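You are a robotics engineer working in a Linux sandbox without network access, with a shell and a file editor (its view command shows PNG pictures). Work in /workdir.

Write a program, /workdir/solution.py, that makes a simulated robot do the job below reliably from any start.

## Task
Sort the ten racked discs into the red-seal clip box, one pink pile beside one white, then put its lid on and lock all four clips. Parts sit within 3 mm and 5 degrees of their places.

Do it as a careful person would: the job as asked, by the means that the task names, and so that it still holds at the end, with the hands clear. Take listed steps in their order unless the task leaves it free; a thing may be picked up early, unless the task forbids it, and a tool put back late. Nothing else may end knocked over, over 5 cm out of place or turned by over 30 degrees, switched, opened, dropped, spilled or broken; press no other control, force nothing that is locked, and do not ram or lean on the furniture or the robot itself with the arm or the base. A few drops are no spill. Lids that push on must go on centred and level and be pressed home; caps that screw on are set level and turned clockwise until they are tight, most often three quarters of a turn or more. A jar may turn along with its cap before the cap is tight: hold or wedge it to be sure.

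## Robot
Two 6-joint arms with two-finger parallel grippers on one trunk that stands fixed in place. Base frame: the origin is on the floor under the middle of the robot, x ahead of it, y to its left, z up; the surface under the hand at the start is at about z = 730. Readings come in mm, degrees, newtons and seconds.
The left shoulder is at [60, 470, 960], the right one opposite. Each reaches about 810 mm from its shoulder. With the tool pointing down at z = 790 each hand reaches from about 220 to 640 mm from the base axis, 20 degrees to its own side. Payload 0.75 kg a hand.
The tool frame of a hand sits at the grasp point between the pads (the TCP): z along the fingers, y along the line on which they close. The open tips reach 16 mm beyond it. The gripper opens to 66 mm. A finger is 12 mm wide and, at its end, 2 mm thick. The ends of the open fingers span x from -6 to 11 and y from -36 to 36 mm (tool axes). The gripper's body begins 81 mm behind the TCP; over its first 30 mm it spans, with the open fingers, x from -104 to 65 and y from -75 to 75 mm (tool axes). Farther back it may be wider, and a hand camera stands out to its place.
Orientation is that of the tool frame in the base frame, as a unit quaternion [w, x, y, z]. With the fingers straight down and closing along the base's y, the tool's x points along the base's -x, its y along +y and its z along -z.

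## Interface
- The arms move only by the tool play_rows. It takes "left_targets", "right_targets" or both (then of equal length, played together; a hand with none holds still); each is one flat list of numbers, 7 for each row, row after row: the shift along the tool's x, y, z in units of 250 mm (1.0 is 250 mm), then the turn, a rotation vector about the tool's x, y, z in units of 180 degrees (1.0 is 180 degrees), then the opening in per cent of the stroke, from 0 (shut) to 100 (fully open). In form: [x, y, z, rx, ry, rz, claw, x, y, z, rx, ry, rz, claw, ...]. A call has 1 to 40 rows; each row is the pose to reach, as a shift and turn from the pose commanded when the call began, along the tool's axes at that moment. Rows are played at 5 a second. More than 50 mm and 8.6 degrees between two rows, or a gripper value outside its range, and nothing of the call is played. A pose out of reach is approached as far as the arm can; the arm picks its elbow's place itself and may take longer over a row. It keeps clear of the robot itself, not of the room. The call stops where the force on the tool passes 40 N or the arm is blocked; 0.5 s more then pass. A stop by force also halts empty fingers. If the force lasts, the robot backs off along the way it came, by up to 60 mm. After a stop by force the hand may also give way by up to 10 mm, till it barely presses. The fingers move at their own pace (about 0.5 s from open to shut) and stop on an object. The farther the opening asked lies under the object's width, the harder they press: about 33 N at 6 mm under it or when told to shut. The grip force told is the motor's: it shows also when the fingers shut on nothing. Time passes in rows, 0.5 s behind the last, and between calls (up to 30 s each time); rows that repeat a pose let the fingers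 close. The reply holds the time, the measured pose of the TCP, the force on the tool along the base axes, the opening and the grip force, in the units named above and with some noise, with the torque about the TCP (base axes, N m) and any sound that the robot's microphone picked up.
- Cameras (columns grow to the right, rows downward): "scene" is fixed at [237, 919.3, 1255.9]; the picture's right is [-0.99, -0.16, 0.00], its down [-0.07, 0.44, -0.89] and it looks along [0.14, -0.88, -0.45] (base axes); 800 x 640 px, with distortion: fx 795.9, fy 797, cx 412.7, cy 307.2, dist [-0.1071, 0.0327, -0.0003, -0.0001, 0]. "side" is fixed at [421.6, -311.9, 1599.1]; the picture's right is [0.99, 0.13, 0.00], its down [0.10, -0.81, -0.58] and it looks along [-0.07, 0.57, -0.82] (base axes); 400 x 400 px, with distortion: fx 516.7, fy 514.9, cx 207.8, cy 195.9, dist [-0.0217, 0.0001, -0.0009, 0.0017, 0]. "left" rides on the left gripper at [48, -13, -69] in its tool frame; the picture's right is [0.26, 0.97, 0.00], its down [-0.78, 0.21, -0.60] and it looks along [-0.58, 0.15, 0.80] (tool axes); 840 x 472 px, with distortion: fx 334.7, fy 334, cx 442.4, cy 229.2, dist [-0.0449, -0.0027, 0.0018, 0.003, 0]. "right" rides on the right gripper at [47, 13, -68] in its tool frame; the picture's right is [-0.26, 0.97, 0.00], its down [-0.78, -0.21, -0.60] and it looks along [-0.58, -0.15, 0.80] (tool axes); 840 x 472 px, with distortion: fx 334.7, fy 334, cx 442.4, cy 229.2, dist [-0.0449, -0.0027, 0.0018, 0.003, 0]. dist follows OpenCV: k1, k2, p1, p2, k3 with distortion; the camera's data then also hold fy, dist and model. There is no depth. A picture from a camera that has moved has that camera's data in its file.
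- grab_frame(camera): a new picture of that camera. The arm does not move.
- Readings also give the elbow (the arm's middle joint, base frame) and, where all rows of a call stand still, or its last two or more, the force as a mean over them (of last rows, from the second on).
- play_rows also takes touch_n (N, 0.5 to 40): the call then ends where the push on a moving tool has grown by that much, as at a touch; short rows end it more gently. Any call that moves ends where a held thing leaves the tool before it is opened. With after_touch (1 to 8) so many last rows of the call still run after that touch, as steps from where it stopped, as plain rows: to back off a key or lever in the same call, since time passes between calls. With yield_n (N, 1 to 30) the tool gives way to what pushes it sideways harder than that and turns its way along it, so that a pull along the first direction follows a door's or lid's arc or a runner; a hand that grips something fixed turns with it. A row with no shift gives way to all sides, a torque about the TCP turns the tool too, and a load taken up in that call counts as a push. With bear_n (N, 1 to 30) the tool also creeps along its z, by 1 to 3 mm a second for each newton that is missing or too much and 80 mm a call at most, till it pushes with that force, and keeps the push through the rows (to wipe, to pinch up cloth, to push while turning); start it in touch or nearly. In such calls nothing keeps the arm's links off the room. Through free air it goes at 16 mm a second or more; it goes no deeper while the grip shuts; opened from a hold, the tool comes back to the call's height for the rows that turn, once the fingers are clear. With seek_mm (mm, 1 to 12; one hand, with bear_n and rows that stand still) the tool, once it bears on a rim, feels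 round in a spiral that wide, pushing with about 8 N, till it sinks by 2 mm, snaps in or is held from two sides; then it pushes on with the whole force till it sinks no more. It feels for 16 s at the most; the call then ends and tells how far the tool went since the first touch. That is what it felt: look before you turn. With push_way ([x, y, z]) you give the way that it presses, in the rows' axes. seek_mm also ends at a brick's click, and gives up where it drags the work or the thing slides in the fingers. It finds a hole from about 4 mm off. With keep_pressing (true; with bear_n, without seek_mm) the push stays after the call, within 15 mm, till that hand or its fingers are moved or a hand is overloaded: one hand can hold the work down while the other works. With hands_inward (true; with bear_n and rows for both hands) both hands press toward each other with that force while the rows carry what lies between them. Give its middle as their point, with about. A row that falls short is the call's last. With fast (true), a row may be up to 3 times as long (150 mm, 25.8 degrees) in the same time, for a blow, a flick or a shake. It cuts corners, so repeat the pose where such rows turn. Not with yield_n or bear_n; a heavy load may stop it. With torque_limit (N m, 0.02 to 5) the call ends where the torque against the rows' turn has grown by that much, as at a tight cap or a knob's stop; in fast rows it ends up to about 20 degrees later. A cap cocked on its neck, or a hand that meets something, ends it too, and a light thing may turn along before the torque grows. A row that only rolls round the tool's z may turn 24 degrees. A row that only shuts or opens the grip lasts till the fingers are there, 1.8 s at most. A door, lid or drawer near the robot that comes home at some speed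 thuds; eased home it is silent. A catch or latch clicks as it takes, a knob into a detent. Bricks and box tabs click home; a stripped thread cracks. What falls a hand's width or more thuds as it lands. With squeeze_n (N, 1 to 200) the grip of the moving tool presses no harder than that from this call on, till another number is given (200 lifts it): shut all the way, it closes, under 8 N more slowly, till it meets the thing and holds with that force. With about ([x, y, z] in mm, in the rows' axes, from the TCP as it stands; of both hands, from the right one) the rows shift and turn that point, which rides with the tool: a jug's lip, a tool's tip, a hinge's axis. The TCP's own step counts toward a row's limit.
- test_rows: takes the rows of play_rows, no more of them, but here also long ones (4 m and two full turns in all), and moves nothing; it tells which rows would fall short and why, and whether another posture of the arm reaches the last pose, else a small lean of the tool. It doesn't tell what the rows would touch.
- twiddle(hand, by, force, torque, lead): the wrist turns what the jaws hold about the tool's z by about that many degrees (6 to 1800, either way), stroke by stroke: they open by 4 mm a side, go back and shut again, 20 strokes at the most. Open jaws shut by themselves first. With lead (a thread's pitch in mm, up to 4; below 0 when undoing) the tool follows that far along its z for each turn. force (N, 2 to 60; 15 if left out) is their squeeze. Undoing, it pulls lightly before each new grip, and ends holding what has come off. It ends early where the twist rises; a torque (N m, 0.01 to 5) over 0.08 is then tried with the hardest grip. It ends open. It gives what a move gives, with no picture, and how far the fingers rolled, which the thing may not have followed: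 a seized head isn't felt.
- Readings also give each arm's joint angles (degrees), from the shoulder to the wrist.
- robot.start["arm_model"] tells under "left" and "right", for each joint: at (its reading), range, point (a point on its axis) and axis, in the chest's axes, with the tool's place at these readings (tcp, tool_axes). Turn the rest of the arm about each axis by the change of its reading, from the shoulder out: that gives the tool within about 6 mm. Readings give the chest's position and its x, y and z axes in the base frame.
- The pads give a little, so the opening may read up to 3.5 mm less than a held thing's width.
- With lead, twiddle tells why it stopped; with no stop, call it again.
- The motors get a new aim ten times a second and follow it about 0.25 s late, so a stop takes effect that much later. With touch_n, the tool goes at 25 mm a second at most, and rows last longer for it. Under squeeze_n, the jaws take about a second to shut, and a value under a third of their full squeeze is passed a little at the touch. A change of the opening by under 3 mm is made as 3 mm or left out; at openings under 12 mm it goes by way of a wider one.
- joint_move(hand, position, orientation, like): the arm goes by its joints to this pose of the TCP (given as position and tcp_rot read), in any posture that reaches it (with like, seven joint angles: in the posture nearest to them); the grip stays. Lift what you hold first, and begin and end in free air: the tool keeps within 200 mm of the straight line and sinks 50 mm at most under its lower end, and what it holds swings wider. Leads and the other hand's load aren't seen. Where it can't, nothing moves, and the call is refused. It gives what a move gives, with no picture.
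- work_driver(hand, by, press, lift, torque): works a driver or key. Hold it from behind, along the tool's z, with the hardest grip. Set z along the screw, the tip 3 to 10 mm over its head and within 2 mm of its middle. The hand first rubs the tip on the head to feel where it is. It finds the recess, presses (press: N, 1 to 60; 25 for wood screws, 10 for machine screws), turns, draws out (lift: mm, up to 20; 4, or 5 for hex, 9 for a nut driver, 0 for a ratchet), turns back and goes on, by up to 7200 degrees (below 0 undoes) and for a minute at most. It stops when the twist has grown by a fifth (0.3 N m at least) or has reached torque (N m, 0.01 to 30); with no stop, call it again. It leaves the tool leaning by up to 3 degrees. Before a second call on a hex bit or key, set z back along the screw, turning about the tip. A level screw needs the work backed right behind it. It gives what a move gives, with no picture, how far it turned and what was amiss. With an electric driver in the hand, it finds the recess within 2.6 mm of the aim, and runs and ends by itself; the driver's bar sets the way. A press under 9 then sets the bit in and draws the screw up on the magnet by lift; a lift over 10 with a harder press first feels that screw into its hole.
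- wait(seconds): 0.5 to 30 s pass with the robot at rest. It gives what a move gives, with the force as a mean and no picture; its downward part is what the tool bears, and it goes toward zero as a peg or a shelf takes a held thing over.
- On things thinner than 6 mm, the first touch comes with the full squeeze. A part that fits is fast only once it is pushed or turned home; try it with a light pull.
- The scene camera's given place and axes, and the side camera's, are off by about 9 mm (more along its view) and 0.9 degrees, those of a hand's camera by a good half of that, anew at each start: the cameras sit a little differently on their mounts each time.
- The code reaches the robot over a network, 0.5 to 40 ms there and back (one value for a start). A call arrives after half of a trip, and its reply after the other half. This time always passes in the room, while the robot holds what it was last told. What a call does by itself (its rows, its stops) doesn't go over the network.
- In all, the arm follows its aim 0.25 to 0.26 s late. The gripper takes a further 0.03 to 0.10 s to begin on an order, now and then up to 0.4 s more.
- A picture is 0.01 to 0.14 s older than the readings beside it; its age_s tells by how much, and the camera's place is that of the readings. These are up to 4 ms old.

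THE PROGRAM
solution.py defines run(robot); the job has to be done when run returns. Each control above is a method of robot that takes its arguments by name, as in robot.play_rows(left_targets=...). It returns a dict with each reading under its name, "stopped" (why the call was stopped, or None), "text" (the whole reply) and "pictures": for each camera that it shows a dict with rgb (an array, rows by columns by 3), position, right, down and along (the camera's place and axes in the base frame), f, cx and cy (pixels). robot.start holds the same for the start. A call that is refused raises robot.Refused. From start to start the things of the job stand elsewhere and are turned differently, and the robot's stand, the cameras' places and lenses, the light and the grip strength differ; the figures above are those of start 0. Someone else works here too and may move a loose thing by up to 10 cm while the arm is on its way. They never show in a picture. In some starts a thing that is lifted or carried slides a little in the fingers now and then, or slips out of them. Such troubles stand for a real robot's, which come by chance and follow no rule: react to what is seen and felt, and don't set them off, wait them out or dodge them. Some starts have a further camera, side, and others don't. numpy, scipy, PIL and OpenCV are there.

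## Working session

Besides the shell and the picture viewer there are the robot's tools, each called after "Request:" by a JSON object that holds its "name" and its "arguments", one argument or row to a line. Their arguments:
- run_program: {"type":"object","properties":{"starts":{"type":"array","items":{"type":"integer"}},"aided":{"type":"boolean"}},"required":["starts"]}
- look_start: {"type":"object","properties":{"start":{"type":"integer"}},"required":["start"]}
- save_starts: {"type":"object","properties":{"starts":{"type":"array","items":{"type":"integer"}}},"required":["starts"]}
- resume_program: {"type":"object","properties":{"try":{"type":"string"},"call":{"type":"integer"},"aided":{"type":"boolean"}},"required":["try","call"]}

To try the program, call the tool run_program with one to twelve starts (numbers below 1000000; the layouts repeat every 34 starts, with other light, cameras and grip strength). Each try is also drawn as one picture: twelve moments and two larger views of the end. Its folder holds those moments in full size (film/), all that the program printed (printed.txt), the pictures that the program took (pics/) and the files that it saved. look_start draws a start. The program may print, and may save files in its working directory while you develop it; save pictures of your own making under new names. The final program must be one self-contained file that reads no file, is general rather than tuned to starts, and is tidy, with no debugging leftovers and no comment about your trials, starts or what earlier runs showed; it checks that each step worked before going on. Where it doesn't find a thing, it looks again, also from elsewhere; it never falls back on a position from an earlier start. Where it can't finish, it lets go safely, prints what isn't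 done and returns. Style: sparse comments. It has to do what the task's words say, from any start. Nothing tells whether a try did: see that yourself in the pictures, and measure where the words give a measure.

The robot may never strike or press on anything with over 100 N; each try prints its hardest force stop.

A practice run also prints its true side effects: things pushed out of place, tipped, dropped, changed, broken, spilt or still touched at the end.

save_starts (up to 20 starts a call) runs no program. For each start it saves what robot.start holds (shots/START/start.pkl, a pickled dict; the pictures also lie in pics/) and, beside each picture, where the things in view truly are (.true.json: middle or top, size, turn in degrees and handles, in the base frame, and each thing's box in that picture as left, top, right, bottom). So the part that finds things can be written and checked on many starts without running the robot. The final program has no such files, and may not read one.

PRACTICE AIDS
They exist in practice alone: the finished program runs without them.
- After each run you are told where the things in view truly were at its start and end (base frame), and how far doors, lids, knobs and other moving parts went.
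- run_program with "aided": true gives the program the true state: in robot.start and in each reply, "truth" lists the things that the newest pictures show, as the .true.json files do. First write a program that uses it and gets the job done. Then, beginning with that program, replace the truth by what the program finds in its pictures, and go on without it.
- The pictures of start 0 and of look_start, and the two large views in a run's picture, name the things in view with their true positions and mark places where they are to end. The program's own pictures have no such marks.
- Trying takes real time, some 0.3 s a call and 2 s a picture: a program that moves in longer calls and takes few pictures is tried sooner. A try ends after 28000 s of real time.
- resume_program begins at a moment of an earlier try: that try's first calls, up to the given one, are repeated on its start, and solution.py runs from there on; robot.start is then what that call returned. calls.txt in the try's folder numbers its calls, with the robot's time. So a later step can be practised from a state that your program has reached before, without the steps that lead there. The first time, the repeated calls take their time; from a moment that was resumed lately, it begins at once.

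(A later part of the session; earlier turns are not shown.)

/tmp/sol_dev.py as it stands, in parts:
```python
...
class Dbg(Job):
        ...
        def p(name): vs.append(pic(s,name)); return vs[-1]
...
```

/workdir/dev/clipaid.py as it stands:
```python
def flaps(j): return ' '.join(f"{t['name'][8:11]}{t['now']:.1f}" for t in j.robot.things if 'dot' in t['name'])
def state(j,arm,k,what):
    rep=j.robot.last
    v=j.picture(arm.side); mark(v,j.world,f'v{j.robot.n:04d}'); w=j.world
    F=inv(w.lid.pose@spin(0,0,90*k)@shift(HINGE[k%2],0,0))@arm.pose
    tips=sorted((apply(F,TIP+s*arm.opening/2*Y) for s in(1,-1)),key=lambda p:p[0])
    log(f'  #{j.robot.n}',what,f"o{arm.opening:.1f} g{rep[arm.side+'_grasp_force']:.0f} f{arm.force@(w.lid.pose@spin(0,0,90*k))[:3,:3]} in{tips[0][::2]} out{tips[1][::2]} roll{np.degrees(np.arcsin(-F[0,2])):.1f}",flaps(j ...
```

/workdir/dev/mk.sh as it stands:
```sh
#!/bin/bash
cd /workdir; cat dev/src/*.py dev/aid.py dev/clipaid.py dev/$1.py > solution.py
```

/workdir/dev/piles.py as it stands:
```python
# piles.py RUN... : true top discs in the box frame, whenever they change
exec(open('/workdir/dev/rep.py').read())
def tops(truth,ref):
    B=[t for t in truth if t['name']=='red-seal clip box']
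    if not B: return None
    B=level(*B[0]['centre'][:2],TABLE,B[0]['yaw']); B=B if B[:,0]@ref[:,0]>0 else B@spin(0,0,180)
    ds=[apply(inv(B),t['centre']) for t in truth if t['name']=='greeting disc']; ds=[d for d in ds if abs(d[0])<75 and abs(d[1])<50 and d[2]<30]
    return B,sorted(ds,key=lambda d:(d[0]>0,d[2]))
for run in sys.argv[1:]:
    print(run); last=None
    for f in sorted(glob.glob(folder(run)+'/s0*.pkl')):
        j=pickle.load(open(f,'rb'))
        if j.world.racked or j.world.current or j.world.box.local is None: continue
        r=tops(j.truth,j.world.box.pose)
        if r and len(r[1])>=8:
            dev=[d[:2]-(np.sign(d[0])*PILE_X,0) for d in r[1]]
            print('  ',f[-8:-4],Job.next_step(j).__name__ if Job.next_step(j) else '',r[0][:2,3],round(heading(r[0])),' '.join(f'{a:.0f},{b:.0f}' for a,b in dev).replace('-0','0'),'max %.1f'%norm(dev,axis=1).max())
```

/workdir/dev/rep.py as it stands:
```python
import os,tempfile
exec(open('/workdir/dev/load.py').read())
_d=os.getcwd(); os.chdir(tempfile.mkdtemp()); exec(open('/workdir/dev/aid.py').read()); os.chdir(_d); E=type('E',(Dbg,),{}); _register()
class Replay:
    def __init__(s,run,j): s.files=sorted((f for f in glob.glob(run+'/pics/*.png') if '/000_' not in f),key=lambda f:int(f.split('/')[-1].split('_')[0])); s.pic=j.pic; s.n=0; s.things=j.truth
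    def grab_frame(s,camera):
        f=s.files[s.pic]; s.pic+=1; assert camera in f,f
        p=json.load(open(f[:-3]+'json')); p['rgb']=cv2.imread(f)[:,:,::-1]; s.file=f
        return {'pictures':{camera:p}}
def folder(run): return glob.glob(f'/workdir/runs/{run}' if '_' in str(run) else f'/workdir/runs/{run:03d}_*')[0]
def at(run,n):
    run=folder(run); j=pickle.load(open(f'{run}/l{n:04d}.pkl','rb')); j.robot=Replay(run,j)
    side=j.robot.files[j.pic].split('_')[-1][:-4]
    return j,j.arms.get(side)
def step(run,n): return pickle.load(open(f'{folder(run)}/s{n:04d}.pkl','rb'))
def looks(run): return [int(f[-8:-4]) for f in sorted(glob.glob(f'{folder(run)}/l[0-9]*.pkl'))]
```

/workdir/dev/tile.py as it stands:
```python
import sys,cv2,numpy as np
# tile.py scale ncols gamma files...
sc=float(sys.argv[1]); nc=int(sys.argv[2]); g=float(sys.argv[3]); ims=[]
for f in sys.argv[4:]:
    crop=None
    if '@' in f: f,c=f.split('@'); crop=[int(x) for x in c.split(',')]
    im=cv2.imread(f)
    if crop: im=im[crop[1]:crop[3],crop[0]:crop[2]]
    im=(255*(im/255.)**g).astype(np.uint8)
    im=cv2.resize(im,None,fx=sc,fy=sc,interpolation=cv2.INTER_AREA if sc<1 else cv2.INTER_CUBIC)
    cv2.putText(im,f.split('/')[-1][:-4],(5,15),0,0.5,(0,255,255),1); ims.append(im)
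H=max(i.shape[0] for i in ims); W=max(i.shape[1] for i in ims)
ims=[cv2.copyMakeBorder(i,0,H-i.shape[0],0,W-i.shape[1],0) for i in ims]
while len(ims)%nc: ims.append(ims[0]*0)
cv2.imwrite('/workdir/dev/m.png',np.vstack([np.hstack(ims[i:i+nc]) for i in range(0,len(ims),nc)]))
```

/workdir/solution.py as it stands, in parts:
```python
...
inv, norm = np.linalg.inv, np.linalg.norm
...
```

```bash
cd /workdir; cat > dev/meas.py <<'E'
import numpy as np,sys
# start | box x y yaw | lid x y yaw | discs x y z ...
for l in sys.stdin:
    if not l.strip(): continue
    s,b,lid,d=l.split('|'); b,lid=(np.array(v.split(),float) for v in(b,lid)); d=np.array(d.replace(',',' ').split(),float).reshape(-1,3)
    a=np.radians(b[2]); R=np.array([[np.cos(a),-np.sin(a)],[np.sin(a),np.cos(a)]]); P=(d[:,:2]-b[:2])@R
    piles=[P[P[:,0]*k>0] for k in(1,-1)]; zs=[sorted(d[P[:,0]*k>0,2]-730) for k in(1,-1)]
    dev=np.linalg.norm(P-np.c_[np.sign(P[:,0])*35.5,0*P[:,0]],axis=1)
    print(s,'n',[len(p) for p in piles],'top',[z[-1] for z in zs],'off pile axis %.1f'%max(np.linalg.norm(p-p.mean(0),axis=1).max() for p in piles),'off centred place %.1f'%dev.max(),'lid %.1f mm %.0f deg'%(np.linalg.norm(lid[:2]-b[:2]),abs((lid[2]-b[2]+90)%180-90)))
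E
python3 dev/meas.py <<'E' | sed 's/np.float64//g'
197|380 80 -81|379 81 -81|374 116 736,384 45 733,374 116 733,373 115 734,387 45 735,386 46 737,375 116 739,384 47 736,375 116 737,375 116 740
198|360 -9 7|361 -8 -173|396 -5 736,325 -15 735,396 -5 733,396 -5 734,325 -14 733,325 -14 737,394 -5 740,325 -13 736,395 -6 739,394 -5 737
199|397 166 -90|397 166 -90|393 202 736,396 131 735,393 202 733,394 202 734,395 131 733,397 131 736,395 202 737,397 130 737,392 201 739,393 200 740
200|386 135 -77|386 135 -77|378 168 734,393 101 735,379 169 733,377 169 736,394 101 733,392 100 738,377 168 737,393 100 736,379 169 739,378 169 740
201|330 219 -114|330 219 -113|344 252 739,316 188 734,343 252 733,343 250 740,316 186 738,316 188 736,343 252 736,315 187 733,343 252 734,344 252 737
202|294 58 -103|294 58 -103|301 93 734,285 24 735,302 92 733,300 93 736,284 24 733,282 25 736,301 93 737,285 23 737,301 92 739,302 92 740
203|343 83 121|343 83 -59|326 112 736,363 52 735,326 111 733,326 112 734,363 52 733,362 52 737,326 112 737,362 52 736,325 111 739,327 111 740
204|392 161 -133|392 161 -133|416 188 736,367 135 733,416 188 733,416 187 734,368 137 737,368 135 736,416 188 737,368 135 734,415 187 739,416 187 740
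205|352 50 103|352 50 -77|344 85 736,359 15 733,344 85 733,343 85 734,359 16 735,360 15 736,343 85 737,357 15 737,344 84 739,344 83 740
206|436 117 -80|436 117 -80|431 152 736,440 81 733,430 151 733,430 151 734,442 81 735,442 81 737,429 152 739,441 81 736,429 151 737,431 152 740
E
cat runs/115_*/printed.txt; cp solution.py dev/final_115.py; for s in 197 198 199 200 201 202 203 204 205 206; do ls runs/115_start$s/pics/*.png | tail -1; done > /tmp/l; python3 dev/tile.py 0.5 3 0.8 $(cat /tmp/l)
```

```text
197 n [4, 6] top [(7.0), (10.0)] off pile axis 1.9 off centred place 2.6 lid 1.4 mm 0 deg
198 n [6, 4] top [(10.0), (7.0)] off pile axis 1.2 off centred place 1.7 lid 1.4 mm 0 deg
199 n [4, 6] top [(7.0), (10.0)] off pile axis 1.7 off centred place 5.0 lid 0.0 mm 0 deg
200 n [4, 6] top [(8.0), (10.0)] off pile axis 1.2 off centred place 2.0 lid 0.0 mm 0 deg
201 n [4, 6] top [(8.0), (10.0)] off pile axis 1.7 off centred place 2.0 lid 0.0 mm 1 deg
202 n [4, 6] top [(7.0), (10.0)] off pile axis 2.2 off centred place 4.3 lid 0.0 mm 0 deg
203 n [6, 4] top [(10.0), (7.0)] off pile axis 1.1 off centred place 3.3 lid 0.0 mm 0 deg
204 n [4, 6] top [(7.0), (10.0)] off pile axis 1.5 off centred place 2.0 lid 0.0 mm 0 deg
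205 n [6, 4] top [(10.0), (7.0)] off pile axis 1.8 off centred place 3.0 lid 0.0 mm 0 deg
206 n [4, 6] top [(7.0), (10.0)] off pile axis 1.2 off centred place 2.4 lid 0.0 mm 0 deg
Trying again: the lid is not seated
Trying again: the lid is not seated
```

View /workdir/dev/m.png

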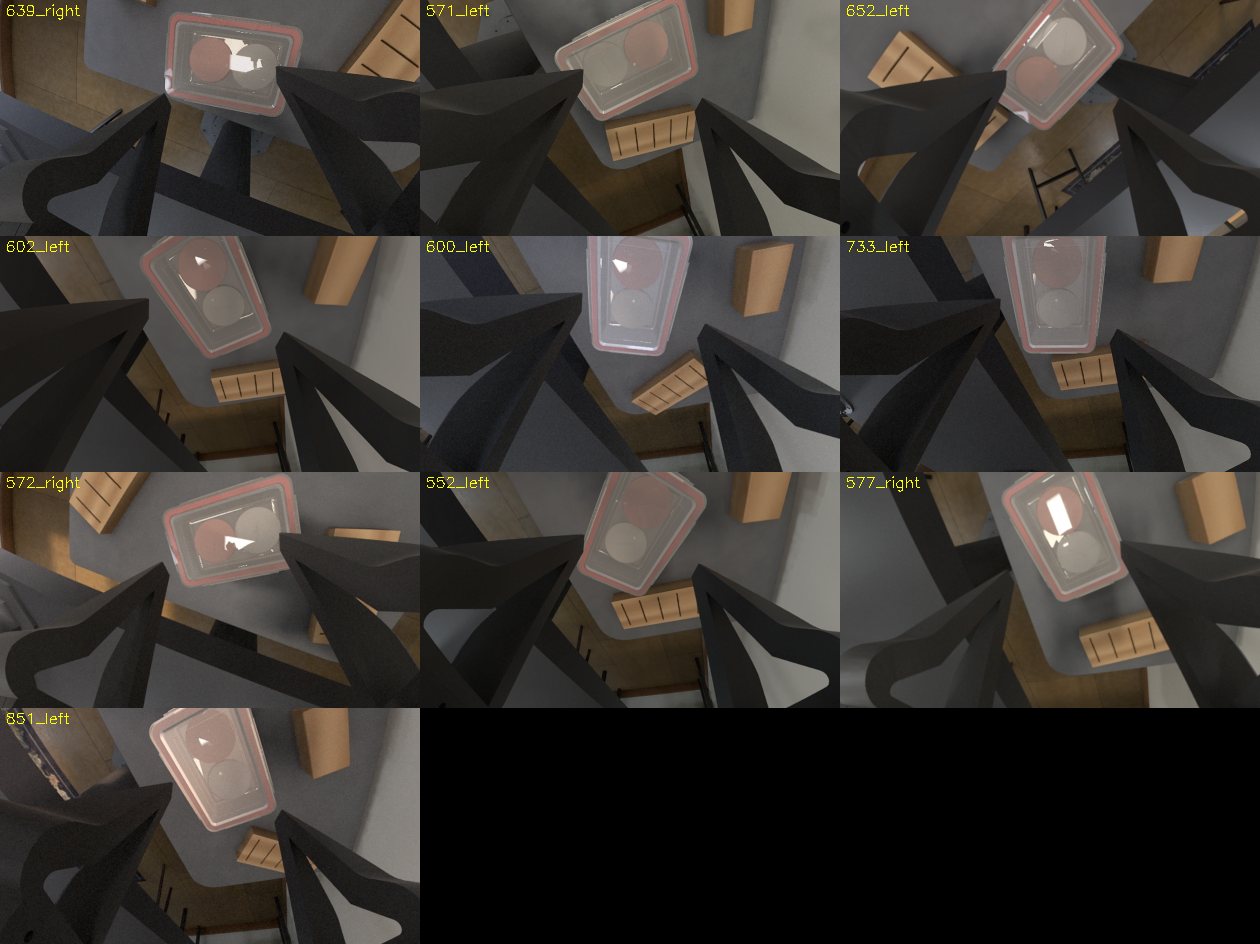

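```bash
cd /workdir; dev/mk.sh full; for s in 202 206; do grep -n -i "snap\|click\|thud\|left the" runs/115_start$s/calls.txt | cut -c1-160; done; head -3 runs/115_start202/calls.txt | cut -c1-200
```

```text
1 1.3 s joint_move
2 3.9 s play_rows
3 5.6 s play_rows
```

Request:
{"name": "run_program", "arguments": {
  "starts": [202,206,207,208,209,210,211,214,215,216],
  "aided": true
}}

```text
start 202: the program ran to its end; ended at 630 s after 512 calls; force stops 0; side effects: none; picture: runs/116_start202/film.png
truly, at the start (base frame, mm): red-seal clip box middle [296.0, 59.0, 760.0], turned -103.0 degrees; greeting disc middle [293.0, 236.0, 775.0], turned -58.0 degrees; greeting disc middle [324.0, 255.0, 775.0], turned -58.0 degrees; greeting disc middle [354.0, 274.0, 775.0], turned -58.0 degrees; greeting disc middle [384.0, 293.0, 775.0], turned -58.0 degrees; greeting disc middle [415.0, 313.0, 775.0], turned -58.0 degrees; greeting disc middle [260.0, -111.0, 775.0], turned -92.0 degrees; greeting disc middle [296.0, -112.0, 775.0], turned -92.0 degrees; greeting disc middle [332.0, -113.0, 775.0], turned -92.0 degrees; greeting disc middle [368.0, -114.0, 775.0], turned -92.0 degrees; greeting disc middle [404.0, -115.0, 775.0], turned -92.0 degrees; red-seal lid middle [450.0, 84.0, 776.0], turned -99.0 degrees; red lid three-dot clip middle [464.0, 176.0, 780.0], turned to 0.0 degrees (shut 90.0, open 0.0); red lid four-dot clip middle [386.0, 94.0, 780.0], turned to 0.0 degrees (shut 90.0, open 0.0); disc rack middle [354.0, 274.0, 744.0], turned -58.0 degrees; lid block middle [450.0, 84.0, 752.0], turned -99.0 degrees
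truly, at the end (base frame, mm): red-seal clip box middle [289.0, 66.0, 760.0], turned -102.0 degrees; greeting disc middle [298.0, 98.0, 734.0], turned -18.0 degrees; greeting disc middle [281.0, 31.0, 734.0], turned -4.0 degrees; greeting disc middle [297.0, 99.0, 733.0], turned -21.0 degrees; greeting disc middle [296.0, 99.0, 736.0], turned -22.0 degrees; greeting disc middle [282.0, 31.0, 733.0], turned -4.0 degrees; greeting disc middle [282.0, 31.0, 736.0], turned -22.0 degrees; greeting disc middle [297.0, 99.0, 737.0], turned 11.0 degrees; greeting disc middle [280.0, 31.0, 737.0], turned -35.0 degrees; greeting disc middle [298.0, 97.0, 739.0], turned 10.0 degrees; greeting disc middle [297.0, 96.0, 740.0], turned 173.0 degrees; red-seal lid middle [289.0, 66.0, 792.0], turned -102.0 degrees; disc rack middle [354.0, 274.0, 744.0], turned -57.0 degrees; red lid three-dot clip middle [305.0, 147.0, 785.0], turned to 90.0 degrees (shut 90.0, open 0.0)
truly, parts that move: red lid three-dot clip turns from 90 (shut) to 0 (open) degrees: 0 at the start, 0 to 90 on the way, 90 at the end; red lid four-dot clip turns from 90 (shut) to 0 (open) degrees: 0 at the start, 0 to 90 on the way, 90 at the end; red lid one-dot clip turns from 90 (shut) to 0 (open) degrees: 0 at the start, 0 to 90 on the way, 90 at the end; red lid two-dot clip turns from 90 (shut) to 0 (open) degrees: 0 at the start, 0 to 90 on the way, 90 at the end

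start 206: the program ran to its end; ended at 930 s after 685 calls; force stops 0; side effects: none; picture: runs/116_start206/film.png
truly, at the start (base frame, mm): red-seal clip box middle [442.0, 104.0, 760.0], turned -79.0 degrees; greeting disc middle [416.0, 279.0, 775.0], turned -72.0 degrees; greeting disc middle [450.0, 290.0, 775.0], turned -72.0 degrees; greeting disc middle [484.0, 301.0, 775.0], turned -72.0 degrees; greeting disc middle [519.0, 311.0, 775.0], turned -72.0 degrees; greeting disc middle [553.0, 322.0, 775.0], turned -72.0 degrees; greeting disc middle [456.0, -69.0, 775.0], turned -124.0 degrees; greeting disc middle [486.0, -89.0, 775.0], turned -124.0 degrees; greeting disc middle [516.0, -109.0, 775.0], turned -124.0 degrees; greeting disc middle [546.0, -128.0, 775.0], turned -124.0 degrees; greeting disc middle [576.0, -148.0, 775.0], turned -124.0 degrees; red-seal lid middle [577.0, 119.0, 776.0], turned -79.0 degrees; red lid four-dot clip middle [513.0, 107.0, 780.0], turned to 0.0 degrees (shut 90.0, open 0.0); red lid three-dot clip middle [560.0, 210.0, 780.0], turned to 0.0 degrees (shut 90.0, open 0.0); disc rack middle [484.0, 301.0, 744.0], turned -72.0 degrees; lid block middle [577.0, 119.0, 752.0], turned -79.0 degrees
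truly, at the end (base frame, mm): red-seal clip box middle [444.0, 104.0, 760.0], turned -79.0 degrees; greeting disc middle [438.0, 139.0, 736.0], turned 3.0 degrees; greeting disc middle [452.0, 69.0, 733.0], turned 18.0 degrees; greeting disc middle [439.0, 139.0, 733.0], turned 3.0 degrees; greeting disc middle [440.0, 139.0, 734.0], turned 4.0 degrees; greeting disc middle [453.0, 70.0, 735.0], turned 18.0 degrees; greeting disc middle [452.0, 70.0, 737.0], turned 148.0 degrees; greeting disc middle [439.0, 139.0, 739.0], turned -129.0 degrees; greeting disc middle [451.0, 70.0, 736.0], turned 148.0 degrees; greeting disc middle [437.0, 139.0, 737.0], turned -130.0 degrees; greeting disc middle [439.0, 139.0, 740.0], turned -132.0 degrees; red-seal lid middle [444.0, 104.0, 792.0], turned -79.0 degrees
truly, parts that move: red lid four-dot clip turns from 90 (shut) to 0 (open) degrees: 0 at the start, 0 to 90 on the way, 90 at the end; red lid three-dot clip turns from 90 (shut) to 0 (open) degrees: 0 at the start, 0 to 90 on the way, 90 at the end; red lid one-dot clip turns from 90 (shut) to 0 (open) degrees: 0 at the start, 0 to 90 on the way, 90 at the end; red lid two-dot clip turns from 90 (shut) to 0 (open) degrees: 0 at the start, 0 to 90 on the way, 90 at the end

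start 207: the program ran to its end; ended at 683 s after 532 calls; force stops 0; side effects: none; picture: runs/116_start207/film.png
truly, at the start (base frame, mm): red-seal clip box middle [419.0, 99.0, 760.0], turned 113.0 degrees; greeting disc middle [385.0, 361.0, 775.0], turned -95.0 degrees; greeting disc middle [421.0, 357.0, 775.0], turned -95.0 degrees; greeting disc middle [457.0, 354.0, 775.0], turned -95.0 degrees; greeting disc middle [492.0, 350.0, 775.0], turned -95.0 degrees; greeting disc middle [528.0, 347.0, 775.0], turned -95.0 degrees; greeting disc middle [358.0, -89.0, 775.0], turned -83.0 degrees; greeting disc middle [394.0, -85.0, 775.0], turned -83.0 degrees; greeting disc middle [429.0, -80.0, 775.0], turned -83.0 degrees; greeting disc middle [465.0, -76.0, 775.0], turned -83.0 degrees; greeting disc middle [501.0, -72.0, 775.0], turned -83.0 degrees; red-seal lid middle [598.0, 167.0, 776.0], turned -83.0 degrees; red lid four-dot clip middle [534.0, 159.0, 780.0], turned to 0.0 degrees (shut 90.0, open 0.0); disc rack middle [429.0, -80.0, 744.0], turned -83.0 degrees; red lid three-dot clip middle [587.0, 259.0, 780.0], turned to 0.0 degrees (shut 90.0, open 0.0); disc rack middle [457.0, 354.0, 744.0], turned -95.0 degrees
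truly, at the end (base frame, mm): red-seal clip box middle [418.0, 98.0, 760.0], turned 112.0 degrees; greeting disc middle [404.0, 131.0, 736.0], turned -150.0 degrees; greeting disc middle [432.0, 65.0, 733.0], turned 27.0 degrees; greeting disc middle [404.0, 131.0, 733.0], turned -150.0 degrees; greeting disc middle [405.0, 131.0, 734.0], turned -149.0 degrees; greeting disc middle [431.0, 65.0, 735.0], turned -167.0 degrees; greeting disc middle [431.0, 65.0, 737.0], turned -1.0 degrees; greeting disc middle [405.0, 131.0, 737.0], turned 44.0 degrees; greeting disc middle [432.0, 65.0, 736.0], turned 0.0 degrees; greeting disc middle [405.0, 130.0, 739.0], turned 180.0 degrees; greeting disc middle [403.0, 130.0, 740.0], turned 167.0 degrees; red-seal lid middle [418.0, 98.0, 792.0], turned -67.0 degrees; disc rack middle [455.0, 355.0, 744.0], turned -95.0 degrees; red lid three-dot clip middle [387.0, 174.0, 785.0], turned to 90.0 degrees (shut 90.0, open 0.0)
truly, parts that move: red lid four-dot clip turns from 90 (shut) to 0 (open) degrees: 0 at the start, 0 to 90 on the way, 90 at the end; red lid three-dot clip turns from 90 (shut) to 0 (open) degrees: 0 at the start, 0 to 90 on the way, 90 at the end; red lid one-dot clip turns from 90 (shut) to 0 (open) degrees: 0 at the start, 0 to 90 on the way, 90 at the end; red lid two-dot clip turns from 90 (shut) to 0 (open) degrees: 0 at the start, 0 to 90 on the way, 90 at the end

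start 208: the program ran to its end; ended at 683 s after 542 calls; force stops 0; side effects: none; picture: runs/116_start208/film.png
truly, at the start (base frame, mm): red-seal clip box middle [344.0, 28.0, 760.0], turned -156.0 degrees; greeting disc middle [329.0, 292.0, 775.0], turned -86.0 degrees; greeting disc middle [365.0, 294.0, 775.0], turned -86.0 degrees; greeting disc middle [401.0, 296.0, 775.0], turned -86.0 degrees; greeting disc middle [437.0, 299.0, 775.0], turned -86.0 degrees; greeting disc middle [473.0, 301.0, 775.0], turned -86.0 degrees; greeting disc middle [238.0, -112.0, 775.0], turned -99.0 degrees; greeting disc middle [274.0, -118.0, 775.0], turned -99.0 degrees; greeting disc middle [309.0, -123.0, 775.0], turned -99.0 degrees; greeting disc middle [345.0, -129.0, 775.0], turned -99.0 degrees; greeting disc middle [380.0, -135.0, 775.0], turned -99.0 degrees; red-seal lid middle [511.0, 55.0, 776.0], turned -73.0 degrees; red lid three-dot clip middle [484.0, 143.0, 780.0], turned to 0.0 degrees (shut 90.0, open 0.0); disc rack middle [401.0, 296.0, 744.0], turned -86.0 degrees; red lid four-dot clip middle [449.0, 36.0, 780.0], turned to 0.0 degrees (shut 90.0, open 0.0); lid block middle [511.0, 55.0, 752.0], turned -73.0 degrees
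truly, at the end (base frame, mm): red-seal clip box middle [345.0, 27.0, 760.0], turned -156.0 degrees; greeting disc middle [376.0, 42.0, 736.0], turned -75.0 degrees; greeting disc middle [312.0, 12.0, 735.0], turned -58.0 degrees; greeting disc middle [376.0, 41.0, 733.0], turned -74.0 degrees; greeting disc middle [377.0, 41.0, 734.0], turned -74.0 degrees; greeting disc middle [312.0, 13.0, 733.0], turned -57.0 degrees; greeting disc middle [312.0, 13.0, 736.0], turned -76.0 degrees; greeting disc middle [376.0, 42.0, 737.0], turned -44.0 degrees; greeting disc middle [312.0, 13.0, 737.0], turned -89.0 degrees; greeting disc middle [376.0, 42.0, 739.0], turned -43.0 degrees; greeting disc middle [376.0, 41.0, 740.0], turned -74.0 degrees; red-seal lid middle [345.0, 27.0, 792.0], turned -157.0 degrees; disc rack middle [399.0, 296.0, 744.0], turned -85.0 degrees
truly, parts that move: red lid three-dot clip turns from 90 (shut) to 0 (open) degrees: 0 at the start, 0 to 90 on the way, 90 at the end; red lid four-dot clip turns from 90 (shut) to 0 (open) degrees: 0 at the start, 0 to 90 on the way, 90 at the end; red lid two-dot clip turns from 90 (shut) to 0 (open) degrees: 0 at the start, 0 to 90 on the way, 90 at the end; red lid one-dot clip turns from 90 (shut) to 0 (open) degrees: 0 at the start, 0 to 90 on the way, 90 at the end

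start 209: the program ran to its end; ended at 653 s after 525 calls; force stops 0; side effects: none; picture: runs/116_start209/film.png
truly, at the start (base frame, mm): red-seal clip box middle [328.0, 109.0, 760.0], turned -126.0 degrees; greeting disc middle [238.0, 319.0, 775.0], turned -83.0 degrees; greeting disc middle [274.0, 323.0, 775.0], turned -83.0 degrees; greeting disc middle [310.0, 328.0, 775.0], turned -83.0 degrees; greeting disc middle [345.0, 332.0, 775.0], turned -83.0 degrees; greeting disc middle [381.0, 337.0, 775.0], turned -83.0 degrees; greeting disc middle [268.0, -65.0, 775.0], turned -82.0 degrees; greeting disc middle [304.0, -60.0, 775.0], turned -82.0 degrees; greeting disc middle [339.0, -55.0, 775.0], turned -82.0 degrees; greeting disc middle [375.0, -50.0, 775.0], turned -82.0 degrees; greeting disc middle [411.0, -45.0, 775.0], turned -82.0 degrees; red-seal lid middle [499.0, 141.0, 776.0], turned -84.0 degrees; disc rack middle [339.0, -55.0, 744.0], turned -82.0 degrees; disc rack middle [310.0, 328.0, 744.0], turned -83.0 degrees; red lid three-dot clip middle [490.0, 233.0, 780.0], turned to 0.0 degrees (shut 90.0, open 0.0); red lid one-dot clip middle [509.0, 49.0, 780.0], turned to 0.0 degrees (shut 90.0, open 0.0)
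truly, at the end (base frame, mm): red-seal clip box middle [326.0, 107.0, 760.0], turned -125.0 degrees; greeting disc middle [345.0, 135.0, 734.0], turned -43.0 degrees; greeting disc middle [305.0, 78.0, 735.0], turned -30.0 degrees; greeting disc middle [346.0, 135.0, 733.0], turned -43.0 degrees; greeting disc middle [346.0, 134.0, 736.0], turned -43.0 degrees; greeting disc middle [304.0, 79.0, 736.0], turned -27.0 degrees; greeting disc middle [306.0, 77.0, 737.0], turned -39.0 degrees; greeting disc middle [347.0, 134.0, 737.0], turned -18.0 degrees; greeting disc middle [306.0, 77.0, 733.0], turned -39.0 degrees; greeting disc middle [347.0, 134.0, 739.0], turned -22.0 degrees; greeting disc middle [346.0, 135.0, 740.0], turned -25.0 degrees; red-seal lid middle [326.0, 107.0, 792.0], turned -125.0 degrees; disc rack middle [311.0, 329.0, 744.0], turned -84.0 degrees; red lid three-dot clip middle [373.0, 175.0, 785.0], turned to 90.0 degrees (shut 90.0, open 0.0); red lid four-dot clip middle [281.0, 139.0, 785.0], turned to 90.0 degrees (shut 90.0, open 0.0)
truly, parts that move: red lid three-dot clip turns from 90 (shut) to 0 (open) degrees: 0 at the start, 0 to 90 on the way, 90 at the end; red lid one-dot clip turns from 90 (shut) to 0 (open) degrees: 0 at the start, 0 to 90 on the way, 90 at the end; red lid four-dot clip turns from 90 (shut) to 0 (open) degrees: 0 at the start, 0 to 90 on the way, 90 at the end; red lid two-dot clip turns from 90 (shut) to 0 (open) degrees: 0 at the start, 0 to 90 on the way, 90 at the end

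start 210: the program ran to its end; ended at 698 s after 552 calls; force stops 0; side effects: none; picture: runs/116_start210/film.png
truly, at the start (base frame, mm): red-seal clip box middle [309.0, 195.0, 760.0], turned 151.0 degrees; greeting disc middle [365.0, 343.0, 775.0], turned -83.0 degrees; greeting disc middle [401.0, 347.0, 775.0], turned -83.0 degrees; greeting disc middle [437.0, 351.0, 775.0], turned -83.0 degrees; greeting disc middle [473.0, 356.0, 775.0], turned -83.0 degrees; greeting disc middle [508.0, 360.0, 775.0], turned -83.0 degrees; greeting disc middle [287.0, -50.0, 775.0], turned -112.0 degrees; greeting disc middle [320.0, -63.0, 775.0], turned -112.0 degrees; greeting disc middle [354.0, -77.0, 775.0], turned -112.0 degrees; greeting disc middle [387.0, -90.0, 775.0], turned -112.0 degrees; greeting disc middle [420.0, -104.0, 775.0], turned -112.0 degrees; red-seal lid middle [473.0, 120.0, 776.0], turned -98.0 degrees; red lid one-dot clip middle [460.0, 28.0, 780.0], turned to 0.0 degrees (shut 90.0, open 0.0); red lid four-dot clip middle [408.0, 129.0, 780.0], turned to 0.0 degrees (shut 90.0, open 0.0); disc rack middle [354.0, -77.0, 744.0], turned -112.0 degrees; lid block middle [473.0, 120.0, 752.0], turned -98.0 degrees
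truly, at the end (base frame, mm): red-seal clip box middle [313.0, 194.0, 760.0], turned 151.0 degrees; greeting disc middle [281.0, 211.0, 733.0], turned -111.0 degrees; greeting disc middle [341.0, 176.0, 733.0], turned -126.0 degrees; greeting disc middle [281.0, 211.0, 736.0], turned -111.0 degrees; greeting disc middle [281.0, 211.0, 734.0], turned -111.0 degrees; greeting disc middle [342.0, 179.0, 737.0], turned -96.0 degrees; greeting disc middle [343.0, 179.0, 734.0], turned -111.0 degrees; greeting disc middle [281.0, 212.0, 737.0], turned -141.0 degrees; greeting disc middle [342.0, 179.0, 736.0], turned -95.0 degrees; greeting disc middle [282.0, 212.0, 739.0], turned -141.0 degrees; greeting disc middle [282.0, 210.0, 740.0], turned -65.0 degrees; red-seal lid middle [313.0, 194.0, 792.0], turned -29.0 degrees; red lid three-dot clip middle [240.0, 234.0, 785.0], turned to 90.0 degrees (shut 90.0, open 0.0); red lid two-dot clip middle [339.0, 242.0, 785.0], turned to 90.0 degrees (shut 90.0, open 0.0); disc rack middle [434.0, 351.0, 744.0], turned -83.0 degrees; red lid four-dot clip middle [286.0, 146.0, 785.0], turned to 90.0 degrees (shut 90.0, open 0.0)
truly, parts that move: red lid one-dot clip turns from 90 (shut) to 0 (open) degrees: 0 at the start, 0 to 90 on the way, 90 at the end; red lid four-dot clip turns from 90 (shut) to 0 (open) degrees: 0 at the start, 0 to 90 on the way, 90 at the end; red lid three-dot clip turns from 90 (shut) to 0 (open) degrees: 0 at the start, 0 to 90 on the way, 90 at the end; red lid two-dot clip turns from 90 (shut) to 0 (open) degrees: 0 at the start, 0 to 90 on the way, 90 at the end

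start 211: the program ran to its end; ended at 711 s after 552 calls; force stops 0; side effects: none; picture: runs/116_start211/film.png
truly, at the start (base frame, mm): red-seal clip box middle [284.0, 128.0, 760.0], turned -117.0 degrees; greeting disc middle [242.0, 355.0, 775.0], turned -107.0 degrees; greeting disc middle [276.0, 344.0, 775.0], turned -107.0 degrees; greeting disc middle [310.0, 333.0, 775.0], turned -107.0 degrees; greeting disc middle [345.0, 323.0, 775.0], turned -107.0 degrees; greeting disc middle [379.0, 312.0, 775.0], turned -107.0 degrees; greeting disc middle [328.0, -128.0, 775.0], turned -83.0 degrees; greeting disc middle [364.0, -124.0, 775.0], turned -83.0 degrees; greeting disc middle [400.0, -119.0, 775.0], turned -83.0 degrees; greeting disc middle [436.0, -115.0, 775.0], turned -83.0 degrees; greeting disc middle [471.0, -111.0, 775.0], turned -83.0 degrees; red-seal lid middle [457.0, 100.0, 776.0], turned -82.0 degrees; red lid three-dot clip middle [443.0, 191.0, 780.0], turned to 0.0 degrees (shut 90.0, open 0.0); red lid four-dot clip middle [393.0, 90.0, 780.0], turned to 0.0 degrees (shut 90.0, open 0.0); disc rack middle [310.0, 333.0, 744.0], turned -107.0 degrees; red lid two-dot clip middle [521.0, 109.0, 780.0], turned to 0.0 degrees (shut 90.0, open 0.0)
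truly, at the end (base frame, mm): red-seal clip box middle [296.0, 118.0, 760.0], turned -92.0 degrees; greeting disc middle [292.0, 150.0, 736.0], turned -13.0 degrees; greeting disc middle [303.0, 84.0, 734.0], turned 168.0 degrees; greeting disc middle [292.0, 153.0, 733.0], turned -12.0 degrees; greeting disc middle [292.0, 153.0, 734.0], turned -9.0 degrees; greeting disc middle [303.0, 84.0, 733.0], turned 174.0 degrees; greeting disc middle [303.0, 84.0, 738.0], turned -8.0 degrees; greeting disc middle [291.0, 153.0, 737.0], turned 159.0 degrees; greeting disc middle [304.0, 84.0, 736.0], turned -158.0 degrees; greeting disc middle [290.0, 153.0, 739.0], turned -172.0 degrees; greeting disc middle [292.0, 146.0, 740.0], turned 38.0 degrees; red-seal lid middle [296.0, 118.0, 792.0], turned -91.0 degrees; disc rack middle [315.0, 332.0, 744.0], turned -108.0 degrees; red lid three-dot clip middle [298.0, 200.0, 785.0], turned to 90.0 degrees (shut 90.0, open 0.0)
truly, parts that move: red lid three-dot clip turns from 90 (shut) to 0 (open) degrees: 0 at the start, 0 to 90 on the way, 90 at the end; red lid four-dot clip turns from 90 (shut) to 0 (open) degrees: 0 at the start, 0 to 90 on the way, 90 at the end; red lid two-dot clip turns from 90 (shut) to 0 (open) degrees: 0 at the start, 0 to 90 on the way, 90 at the end; red lid one-dot clip turns from 90 (shut) to 0 (open) degrees: 0 at the start, 0 to 90 on the way, 90 at the end

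start 214: the program ran to its end; ended at 801 s after 611 calls; force stops 0; side effects: none; picture: runs/116_start214/film.png
truly, at the start (base frame, mm): red-seal clip box middle [360.0, 212.0, 760.0], turned 177.0 degrees; greeting disc middle [325.0, 360.0, 775.0], turned -78.0 degrees; greeting disc middle [360.0, 368.0, 775.0], turned -78.0 degrees; greeting disc middle [396.0, 375.0, 775.0], turned -78.0 degrees; greeting disc middle [431.0, 383.0, 775.0], turned -78.0 degrees; greeting disc middle [466.0, 390.0, 775.0], turned -78.0 degrees; greeting disc middle [343.0, -79.0, 775.0], turned -87.0 degrees; greeting disc middle [379.0, -77.0, 775.0], turned -87.0 degrees; greeting disc middle [415.0, -75.0, 775.0], turned -87.0 degrees; greeting disc middle [450.0, -73.0, 775.0], turned -87.0 degrees; greeting disc middle [486.0, -71.0, 775.0], turned -87.0 degrees; red-seal lid middle [555.0, 190.0, 776.0], turned -76.0 degrees; disc rack middle [415.0, -75.0, 744.0], turned -87.0 degrees; red lid four-dot clip middle [492.0, 175.0, 780.0], turned to 0.0 degrees (shut 90.0, open 0.0); red lid one-dot clip middle [577.0, 101.0, 780.0], turned to 0.0 degrees (shut 90.0, open 0.0); lid block middle [555.0, 190.0, 752.0], turned -76.0 degrees
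truly, at the end (base frame, mm): red-seal clip box middle [359.0, 211.0, 760.0], turned 177.0 degrees; greeting disc middle [326.0, 214.0, 734.0], turned -85.0 degrees; greeting disc middle [395.0, 209.0, 733.0], turned -99.0 degrees; greeting disc middle [325.0, 214.0, 733.0], turned -85.0 degrees; greeting disc middle [328.0, 213.0, 736.0], turned -85.0 degrees; greeting disc middle [395.0, 210.0, 734.0], turned -100.0 degrees; greeting disc middle [395.0, 210.0, 738.0], turned -70.0 degrees; greeting disc middle [325.0, 213.0, 737.0], turned -115.0 degrees; greeting disc middle [395.0, 210.0, 736.0], turned -70.0 degrees; greeting disc middle [325.0, 213.0, 739.0], turned -115.0 degrees; greeting disc middle [325.0, 213.0, 740.0], turned -126.0 degrees; red-seal lid middle [359.0, 211.0, 792.0], turned -3.0 degrees; red lid two-dot clip middle [362.0, 266.0, 785.0], turned to 90.0 degrees (shut 90.0, open 0.0); disc rack middle [394.0, 375.0, 744.0], turned -77.0 degrees; red lid three-dot clip middle [276.0, 215.0, 785.0], turned to 90.0 degrees (shut 90.0, open 0.0); red lid one-dot clip middle [442.0, 207.0, 785.0], turned to 90.0 degrees (shut 90.0, open 0.0)
truly, parts that move: red lid four-dot clip turns from 90 (shut) to 0 (open) degrees: 0 at the start, 0 to 90 on the way, 90 at the end; red lid one-dot clip turns from 90 (shut) to 0 (open) degrees: 0 at the start, 0 to 90 on the way, 90 at the end; red lid three-dot clip turns from 90 (shut) to 0 (open) degrees: 0 at the start, 0 to 90 on the way, 90 at the end; red lid two-dot clip turns from 90 (shut) to 0 (open) degrees: 0 at the start, 0 to 90 on the way, 90 at the end
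Trying again: the lid is not seated

start 215: the program ran to its end; ended at 715 s after 566 calls; force stops 0; side effects: none; picture: runs/116_start215/film.png
truly, at the start (base frame, mm): red-seal clip box middle [365.0, 33.0, 760.0], turned 25.0 degrees; greeting disc middle [292.0, 302.0, 775.0], turned -111.0 degrees; greeting disc middle [325.0, 289.0, 775.0], turned -111.0 degrees; greeting disc middle [359.0, 276.0, 775.0], turned -111.0 degrees; greeting disc middle [392.0, 263.0, 775.0], turned -111.0 degrees; greeting disc middle [426.0, 250.0, 775.0], turned -111.0 degrees; greeting disc middle [434.0, -159.0, 775.0], turned -88.0 degrees; greeting disc middle [470.0, -157.0, 775.0], turned -88.0 degrees; greeting disc middle [506.0, -156.0, 775.0], turned -88.0 degrees; greeting disc middle [542.0, -154.0, 775.0], turned -88.0 degrees; greeting disc middle [578.0, -153.0, 775.0], turned -88.0 degrees; red-seal lid middle [542.0, 19.0, 776.0], turned -93.0 degrees; disc rack middle [359.0, 276.0, 744.0], turned -111.0 degrees; red lid four-dot clip middle [477.0, 22.0, 780.0], turned to 0.0 degrees (shut 90.0, open 0.0); red lid three-dot clip middle [546.0, 111.0, 780.0], turned to 0.0 degrees (shut 90.0, open 0.0); lid block middle [542.0, 19.0, 752.0], turned -93.0 degrees
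truly, at the end (base frame, mm): red-seal clip box middle [351.0, 18.0, 760.0], turned 24.0 degrees; greeting disc middle [382.0, 32.0, 736.0], turned -74.0 degrees; greeting disc middle [317.0, 5.0, 735.0], turned -59.0 degrees; greeting disc middle [382.0, 33.0, 733.0], turned -75.0 degrees; greeting disc middle [382.0, 32.0, 734.0], turned -75.0 degrees; greeting disc middle [317.0, 6.0, 733.0], turned -60.0 degrees; greeting disc middle [318.0, 5.0, 737.0], turned 106.0 degrees; greeting disc middle [382.0, 33.0, 739.0], turned -75.0 degrees; greeting disc middle [318.0, 3.0, 736.0], turned -60.0 degrees; greeting disc middle [382.0, 32.0, 737.0], turned -74.0 degrees; greeting disc middle [383.0, 31.0, 740.0], turned -74.0 degrees; red-seal lid middle [350.0, 18.0, 792.0], turned -156.0 degrees; disc rack middle [353.0, 279.0, 744.0], turned -111.0 degrees
truly, parts that move: red lid four-dot clip turns from 90 (shut) to 0 (open) degrees: 0 at the start, 0 to 90 on the way, 90 at the end; red lid three-dot clip turns from 90 (shut) to 0 (open) degrees: 0 at the start, 0 to 90 on the way, 90 at the end; red lid one-dot clip turns from 90 (shut) to 0 (open) degrees: 0 at the start, 0 to 90 on the way, 90 at the end; red lid two-dot clip turns from 90 (shut) to 0 (open) degrees: 0 at the start, 0 to 90 on the way, 90 at the end

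start 216: the program ran to its end; ended at 663 s after 525 calls; force stops 0; side effects: none; picture: runs/116_start216/film.png
truly, at the start (base frame, mm): red-seal clip box middle [377.0, 76.0, 760.0], turned 5.0 degrees; greeting disc middle [323.0, 302.0, 775.0], turned -103.0 degrees; greeting disc middle [358.0, 294.0, 775.0], turned -103.0 degrees; greeting disc middle [393.0, 286.0, 775.0], turned -103.0 degrees; greeting disc middle [428.0, 277.0, 775.0], turned -103.0 degrees; greeting disc middle [463.0, 269.0, 775.0], turned -103.0 degrees; greeting disc middle [320.0, -77.0, 775.0], turned -90.0 degrees; greeting disc middle [356.0, -77.0, 775.0], turned -90.0 degrees; greeting disc middle [392.0, -76.0, 775.0], turned -90.0 degrees; greeting disc middle [428.0, -76.0, 775.0], turned -90.0 degrees; greeting disc middle [464.0, -76.0, 775.0], turned -90.0 degrees; red-seal lid middle [562.0, 95.0, 776.0], turned -76.0 degrees; disc rack middle [392.0, -76.0, 744.0], turned -90.0 degrees; red lid four-dot clip middle [499.0, 79.0, 780.0], turned to 0.0 degrees (shut 90.0, open 0.0); red lid one-dot clip middle [584.0, 6.0, 780.0], turned to 0.0 degrees (shut 90.0, open 0.0); disc rack middle [393.0, 286.0, 744.0], turned -103.0 degrees
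truly, at the end (base frame, mm): red-seal clip box middle [349.0, 82.0, 760.0], turned 21.0 degrees; greeting disc middle [382.0, 95.0, 736.0], turned -81.0 degrees; greeting disc middle [314.0, 74.0, 735.0], turned -68.0 degrees; greeting disc middle [383.0, 95.0, 733.0], turned -80.0 degrees; greeting disc middle [383.0, 94.0, 734.0], turned -82.0 degrees; greeting disc middle [314.0, 75.0, 733.0], turned -68.0 degrees; greeting disc middle [313.0, 75.0, 736.0], turned -92.0 degrees; greeting disc middle [383.0, 94.0, 739.0], turned -67.0 degrees; greeting disc middle [314.0, 74.0, 737.0], turned -86.0 degrees; greeting disc middle [383.0, 94.0, 737.0], turned -52.0 degrees; greeting disc middle [383.0, 94.0, 740.0], turned -51.0 degrees; red-seal lid middle [349.0, 82.0, 792.0], turned 21.0 degrees; disc rack middle [394.0, 285.0, 744.0], turned -103.0 degrees
truly, parts that move: red lid four-dot clip turns from 90 (shut) to 0 (open) degrees: 0 at the start, 0 to 90 on the way, 90 at the end; red lid one-dot clip turns from 90 (shut) to 0 (open) degrees: 0 at the start, 0 to 90 on the way, 90 at the end; red lid three-dot clip turns from 90 (shut) to 0 (open) degrees: 0 at the start, 0 to 90 on the way, 90 at the end; red lid two-dot clip turns from 90 (shut) to 0 (open) degrees: 0 at the start, 0 to 90 on the way, 90 at the end
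```

```bash
cd /workdir; cp dev/final_115.py solution.py; python3 dev/sumr.py 116 | cut -c1-230 | sed 's/ heard.*//' | grep -v "^       "; grep "^== .*\(seat\|_lid\)\|misfit\|shove\|press\|heard\|TROUBLE" runs/116_start214/log.txt | head -32 | cut -c1-170 | sed 's/wall=.*//'
```

```text
116_start202 steps 31 #501 inspect t=600 misfit ['3.3', '1.6']
     pick_l:2.5 lay_li(0mm 0d):2.5 seat_l(0mm 0d):2.5 lock_c(1mm 1d):2.7 lock_c(1mm 0d):2.7 lock_c(1mm 0d):1.7 lock_c(2mm 0d):4.6 inspec(8mm 0d):4.6
116_start206 steps 36 #673 inspect t=893 misfit ['3.5', '3.3', '1.0', '0.7', '0.1']
     pick_l:1.8 lay_li(0mm 0d):1.8 seat_l(0mm 0d):1.8 lock_c(4mm 1d):2.5 lock_c(1mm 0d):2.1 lock_c(1mm 0d):2.0 lock_c(2mm 1d):3.8 inspec(0mm 0d):2.8
116_start207 steps 31 #521 inspect t=653 misfit ['4.1', '3.8', '3.2', '0.9']
     pick_l:2.3 lay_li(0mm 0d):2.3 seat_l(0mm 0d):2.3 lock_c(2mm 0d):2.3 lock_c(1mm 0d):2.3 lock_c(1mm 0d):2.3 lock_c(1mm 0d):2.3 inspec(3mm 1d):1.9
116_start208 steps 31 #531 inspect t=651 misfit ['3.4', '3.5', '0.8']
     pick_l:1.7 lay_li(0mm 0d):1.7 seat_l(0mm 0d):1.7 lock_c(2mm 1d):2.3 lock_c(0mm 0d):1.3 lock_c(1mm 1d):2.1 lock_c(1mm 0d):2.1 inspec(2mm 0d):1.4
116_start209 steps 31 #514 inspect t=619 misfit ['2.6', '1.1']
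     pick_l:2.7 lay_li(0mm 0d):2.7 seat_l(0mm 0d):2.7 lock_c(3mm 1d):2.3 lock_c(1mm 0d):3.0 lock_c(2mm 2d):2.1 lock_c(2mm 0d):3.4 inspec(1mm 0d):2.1
116_start210 steps 32 #541 inspect t=666 misfit ['5.4', '3.2', '0.9']
     pick_l:2.8 lay_li(0mm 0d):2.8 seat_l(0mm 0d):2.8 lock_c(1mm 1d):3.0 lock_c(1mm 0d):3.4 lock_c(1mm 0d):2.9 lock_c(1mm 0d):2.7 inspec(2mm 0d):3.0
116_start211 steps 33 #541 inspect t=678 misfit ['2.5', '1.7']
     pick_l:1.9 lay_li(0mm 0d):1.9 seat_l(0mm 0d):1.9 lock_c(4mm 0d):2.1 lock_c(2mm 2d):2.3 lock_c(19mm 24d):9.2 lock_c(2mm 0d):8.9 inspec(2mm 1d):9.3
116_start214 steps 34 #599 inspect t=767 misfit ['3.9', '4.0', '4.8', '5.2', '5.3', '5.6', '5.8', '2.5', '0.8']
     #402 seat_lid TROUBLE the lid is not seated
     pick_l:2.3 lay_li(0mm 0d):2.3 seat_l(0mm 0d):2.3 pick_l(1mm 1d):2.4 lay_li(2mm 1d):2.3 seat_l(0mm 0d):2.3 lock_c(3mm 0d):2.3 lock_c(0mm 0d):3.2 lock_c(1mm 0d):2.4 lock_c(2mm 1d):4.3 inspec(1mm 1d):4.3
116_start215 steps 32 #554 inspect t=684 misfit ['2.3', '2.4', '0.8']
     pick_l:2.1 lay_li(0mm 0d):2.1 seat_l(0mm 0d):2.1 lock_c(1mm 1d):2.7 lock_c(0mm 0d):1.7 lock_c(1mm 1d):2.3 lock_c(0mm 1d):2.2 inspec(20mm 0d):2.9
116_start216 steps 31 #514 inspect t=629 misfit ['6.2', '3.4', '3.0', '0.6', '0.4']
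     pick_l:1.4 lay_li(0mm 0d):1.4 seat_l(0mm 0d):1.4 lock_c(0mm 180d):1.1 lock_c(1mm 1d):1.7 lock_c(16mm 1d):2.2 lock_c(16mm 16d):6.0 inspec(2mm 0d):6.4
== #363 pick_lid t=431 
== #382 lay_lid t=457 
== #402 seat_lid t=486 
  misfit 3.9 [3.9 3.5 2.3 1.9] true off[0. 0. 3.] yaw1.0 T0 box[359.0, 212.0] 177.0
  shove
  misfit 4.0 [4.  3.6 2.9 2.5] true off[0. 0. 3.] yaw1.0 T0 box[360.0, 212.0] 177.0
  shove
  misfit 4.8 [3.3 0.9 4.8 2.5] true off[-6.1  2.7  3. ] yaw2.0 T2 box[360.0, 212.0] 177.0
  shove
  misfit 5.2 [ 1.9 -0.4  5.2  2.8] true off[-3.1  1.8  2. ] yaw3.0 T2 box[360.0, 212.0] 177.0
  shove
  misfit 5.3 [ 1.8 -0.4  5.3  3. ] true off[-2.1  1.9  2. ] yaw2.0 T2 box[360.0, 213.0] 178.0
  shove
  misfit 5.6 [ 1.4 -1.2  5.6  3. ] true off[-1.1  3.   3. ] yaw2.0 T2 box[359.0, 213.0] 178.0
TROUBLE the lid is not seated
== #480 pick_lid t=594 
== #494 lay_lid t=610 
== #509 seat_lid t=627 
  misfit 5.8 [ 2.8  5.8 -0.2  2.8] true off[ 2.1 -1.9  3. ] yaw1.0 T2 box[357.0, 212.0] 177.0
  shove
  misfit 2.5 [ 1.3  2.5 -0.4  0.9] true off[1. 0. 2.] yaw0.0 T1 box[359.0, 210.0] 178.0
  shove
   #539 play_rows None ['heard: snap']
  misfit 0.8 [ 0.8  0.7 -0.7 -0.8] true off[ 0.  0. -0.] yaw0.0 T0 box[360.0, 211.0] 177.0
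   #554 play_rows None ['heard: click']
   #567 play_rows None ['heard: click']
   #579 play_rows None ['heard: click']
   #595 play_rows None ['heard: click']
```

```bash
cd /workdir && cmp solution.py dev/final_115.py && echo identical && python3 -m py_compile solution.py && wc -l solution.py && grep -nE "truth|open\(|pickle|imwrite|np\.load|np\.save" solution.py | head
```

```text
identical
2120 solution.py
```

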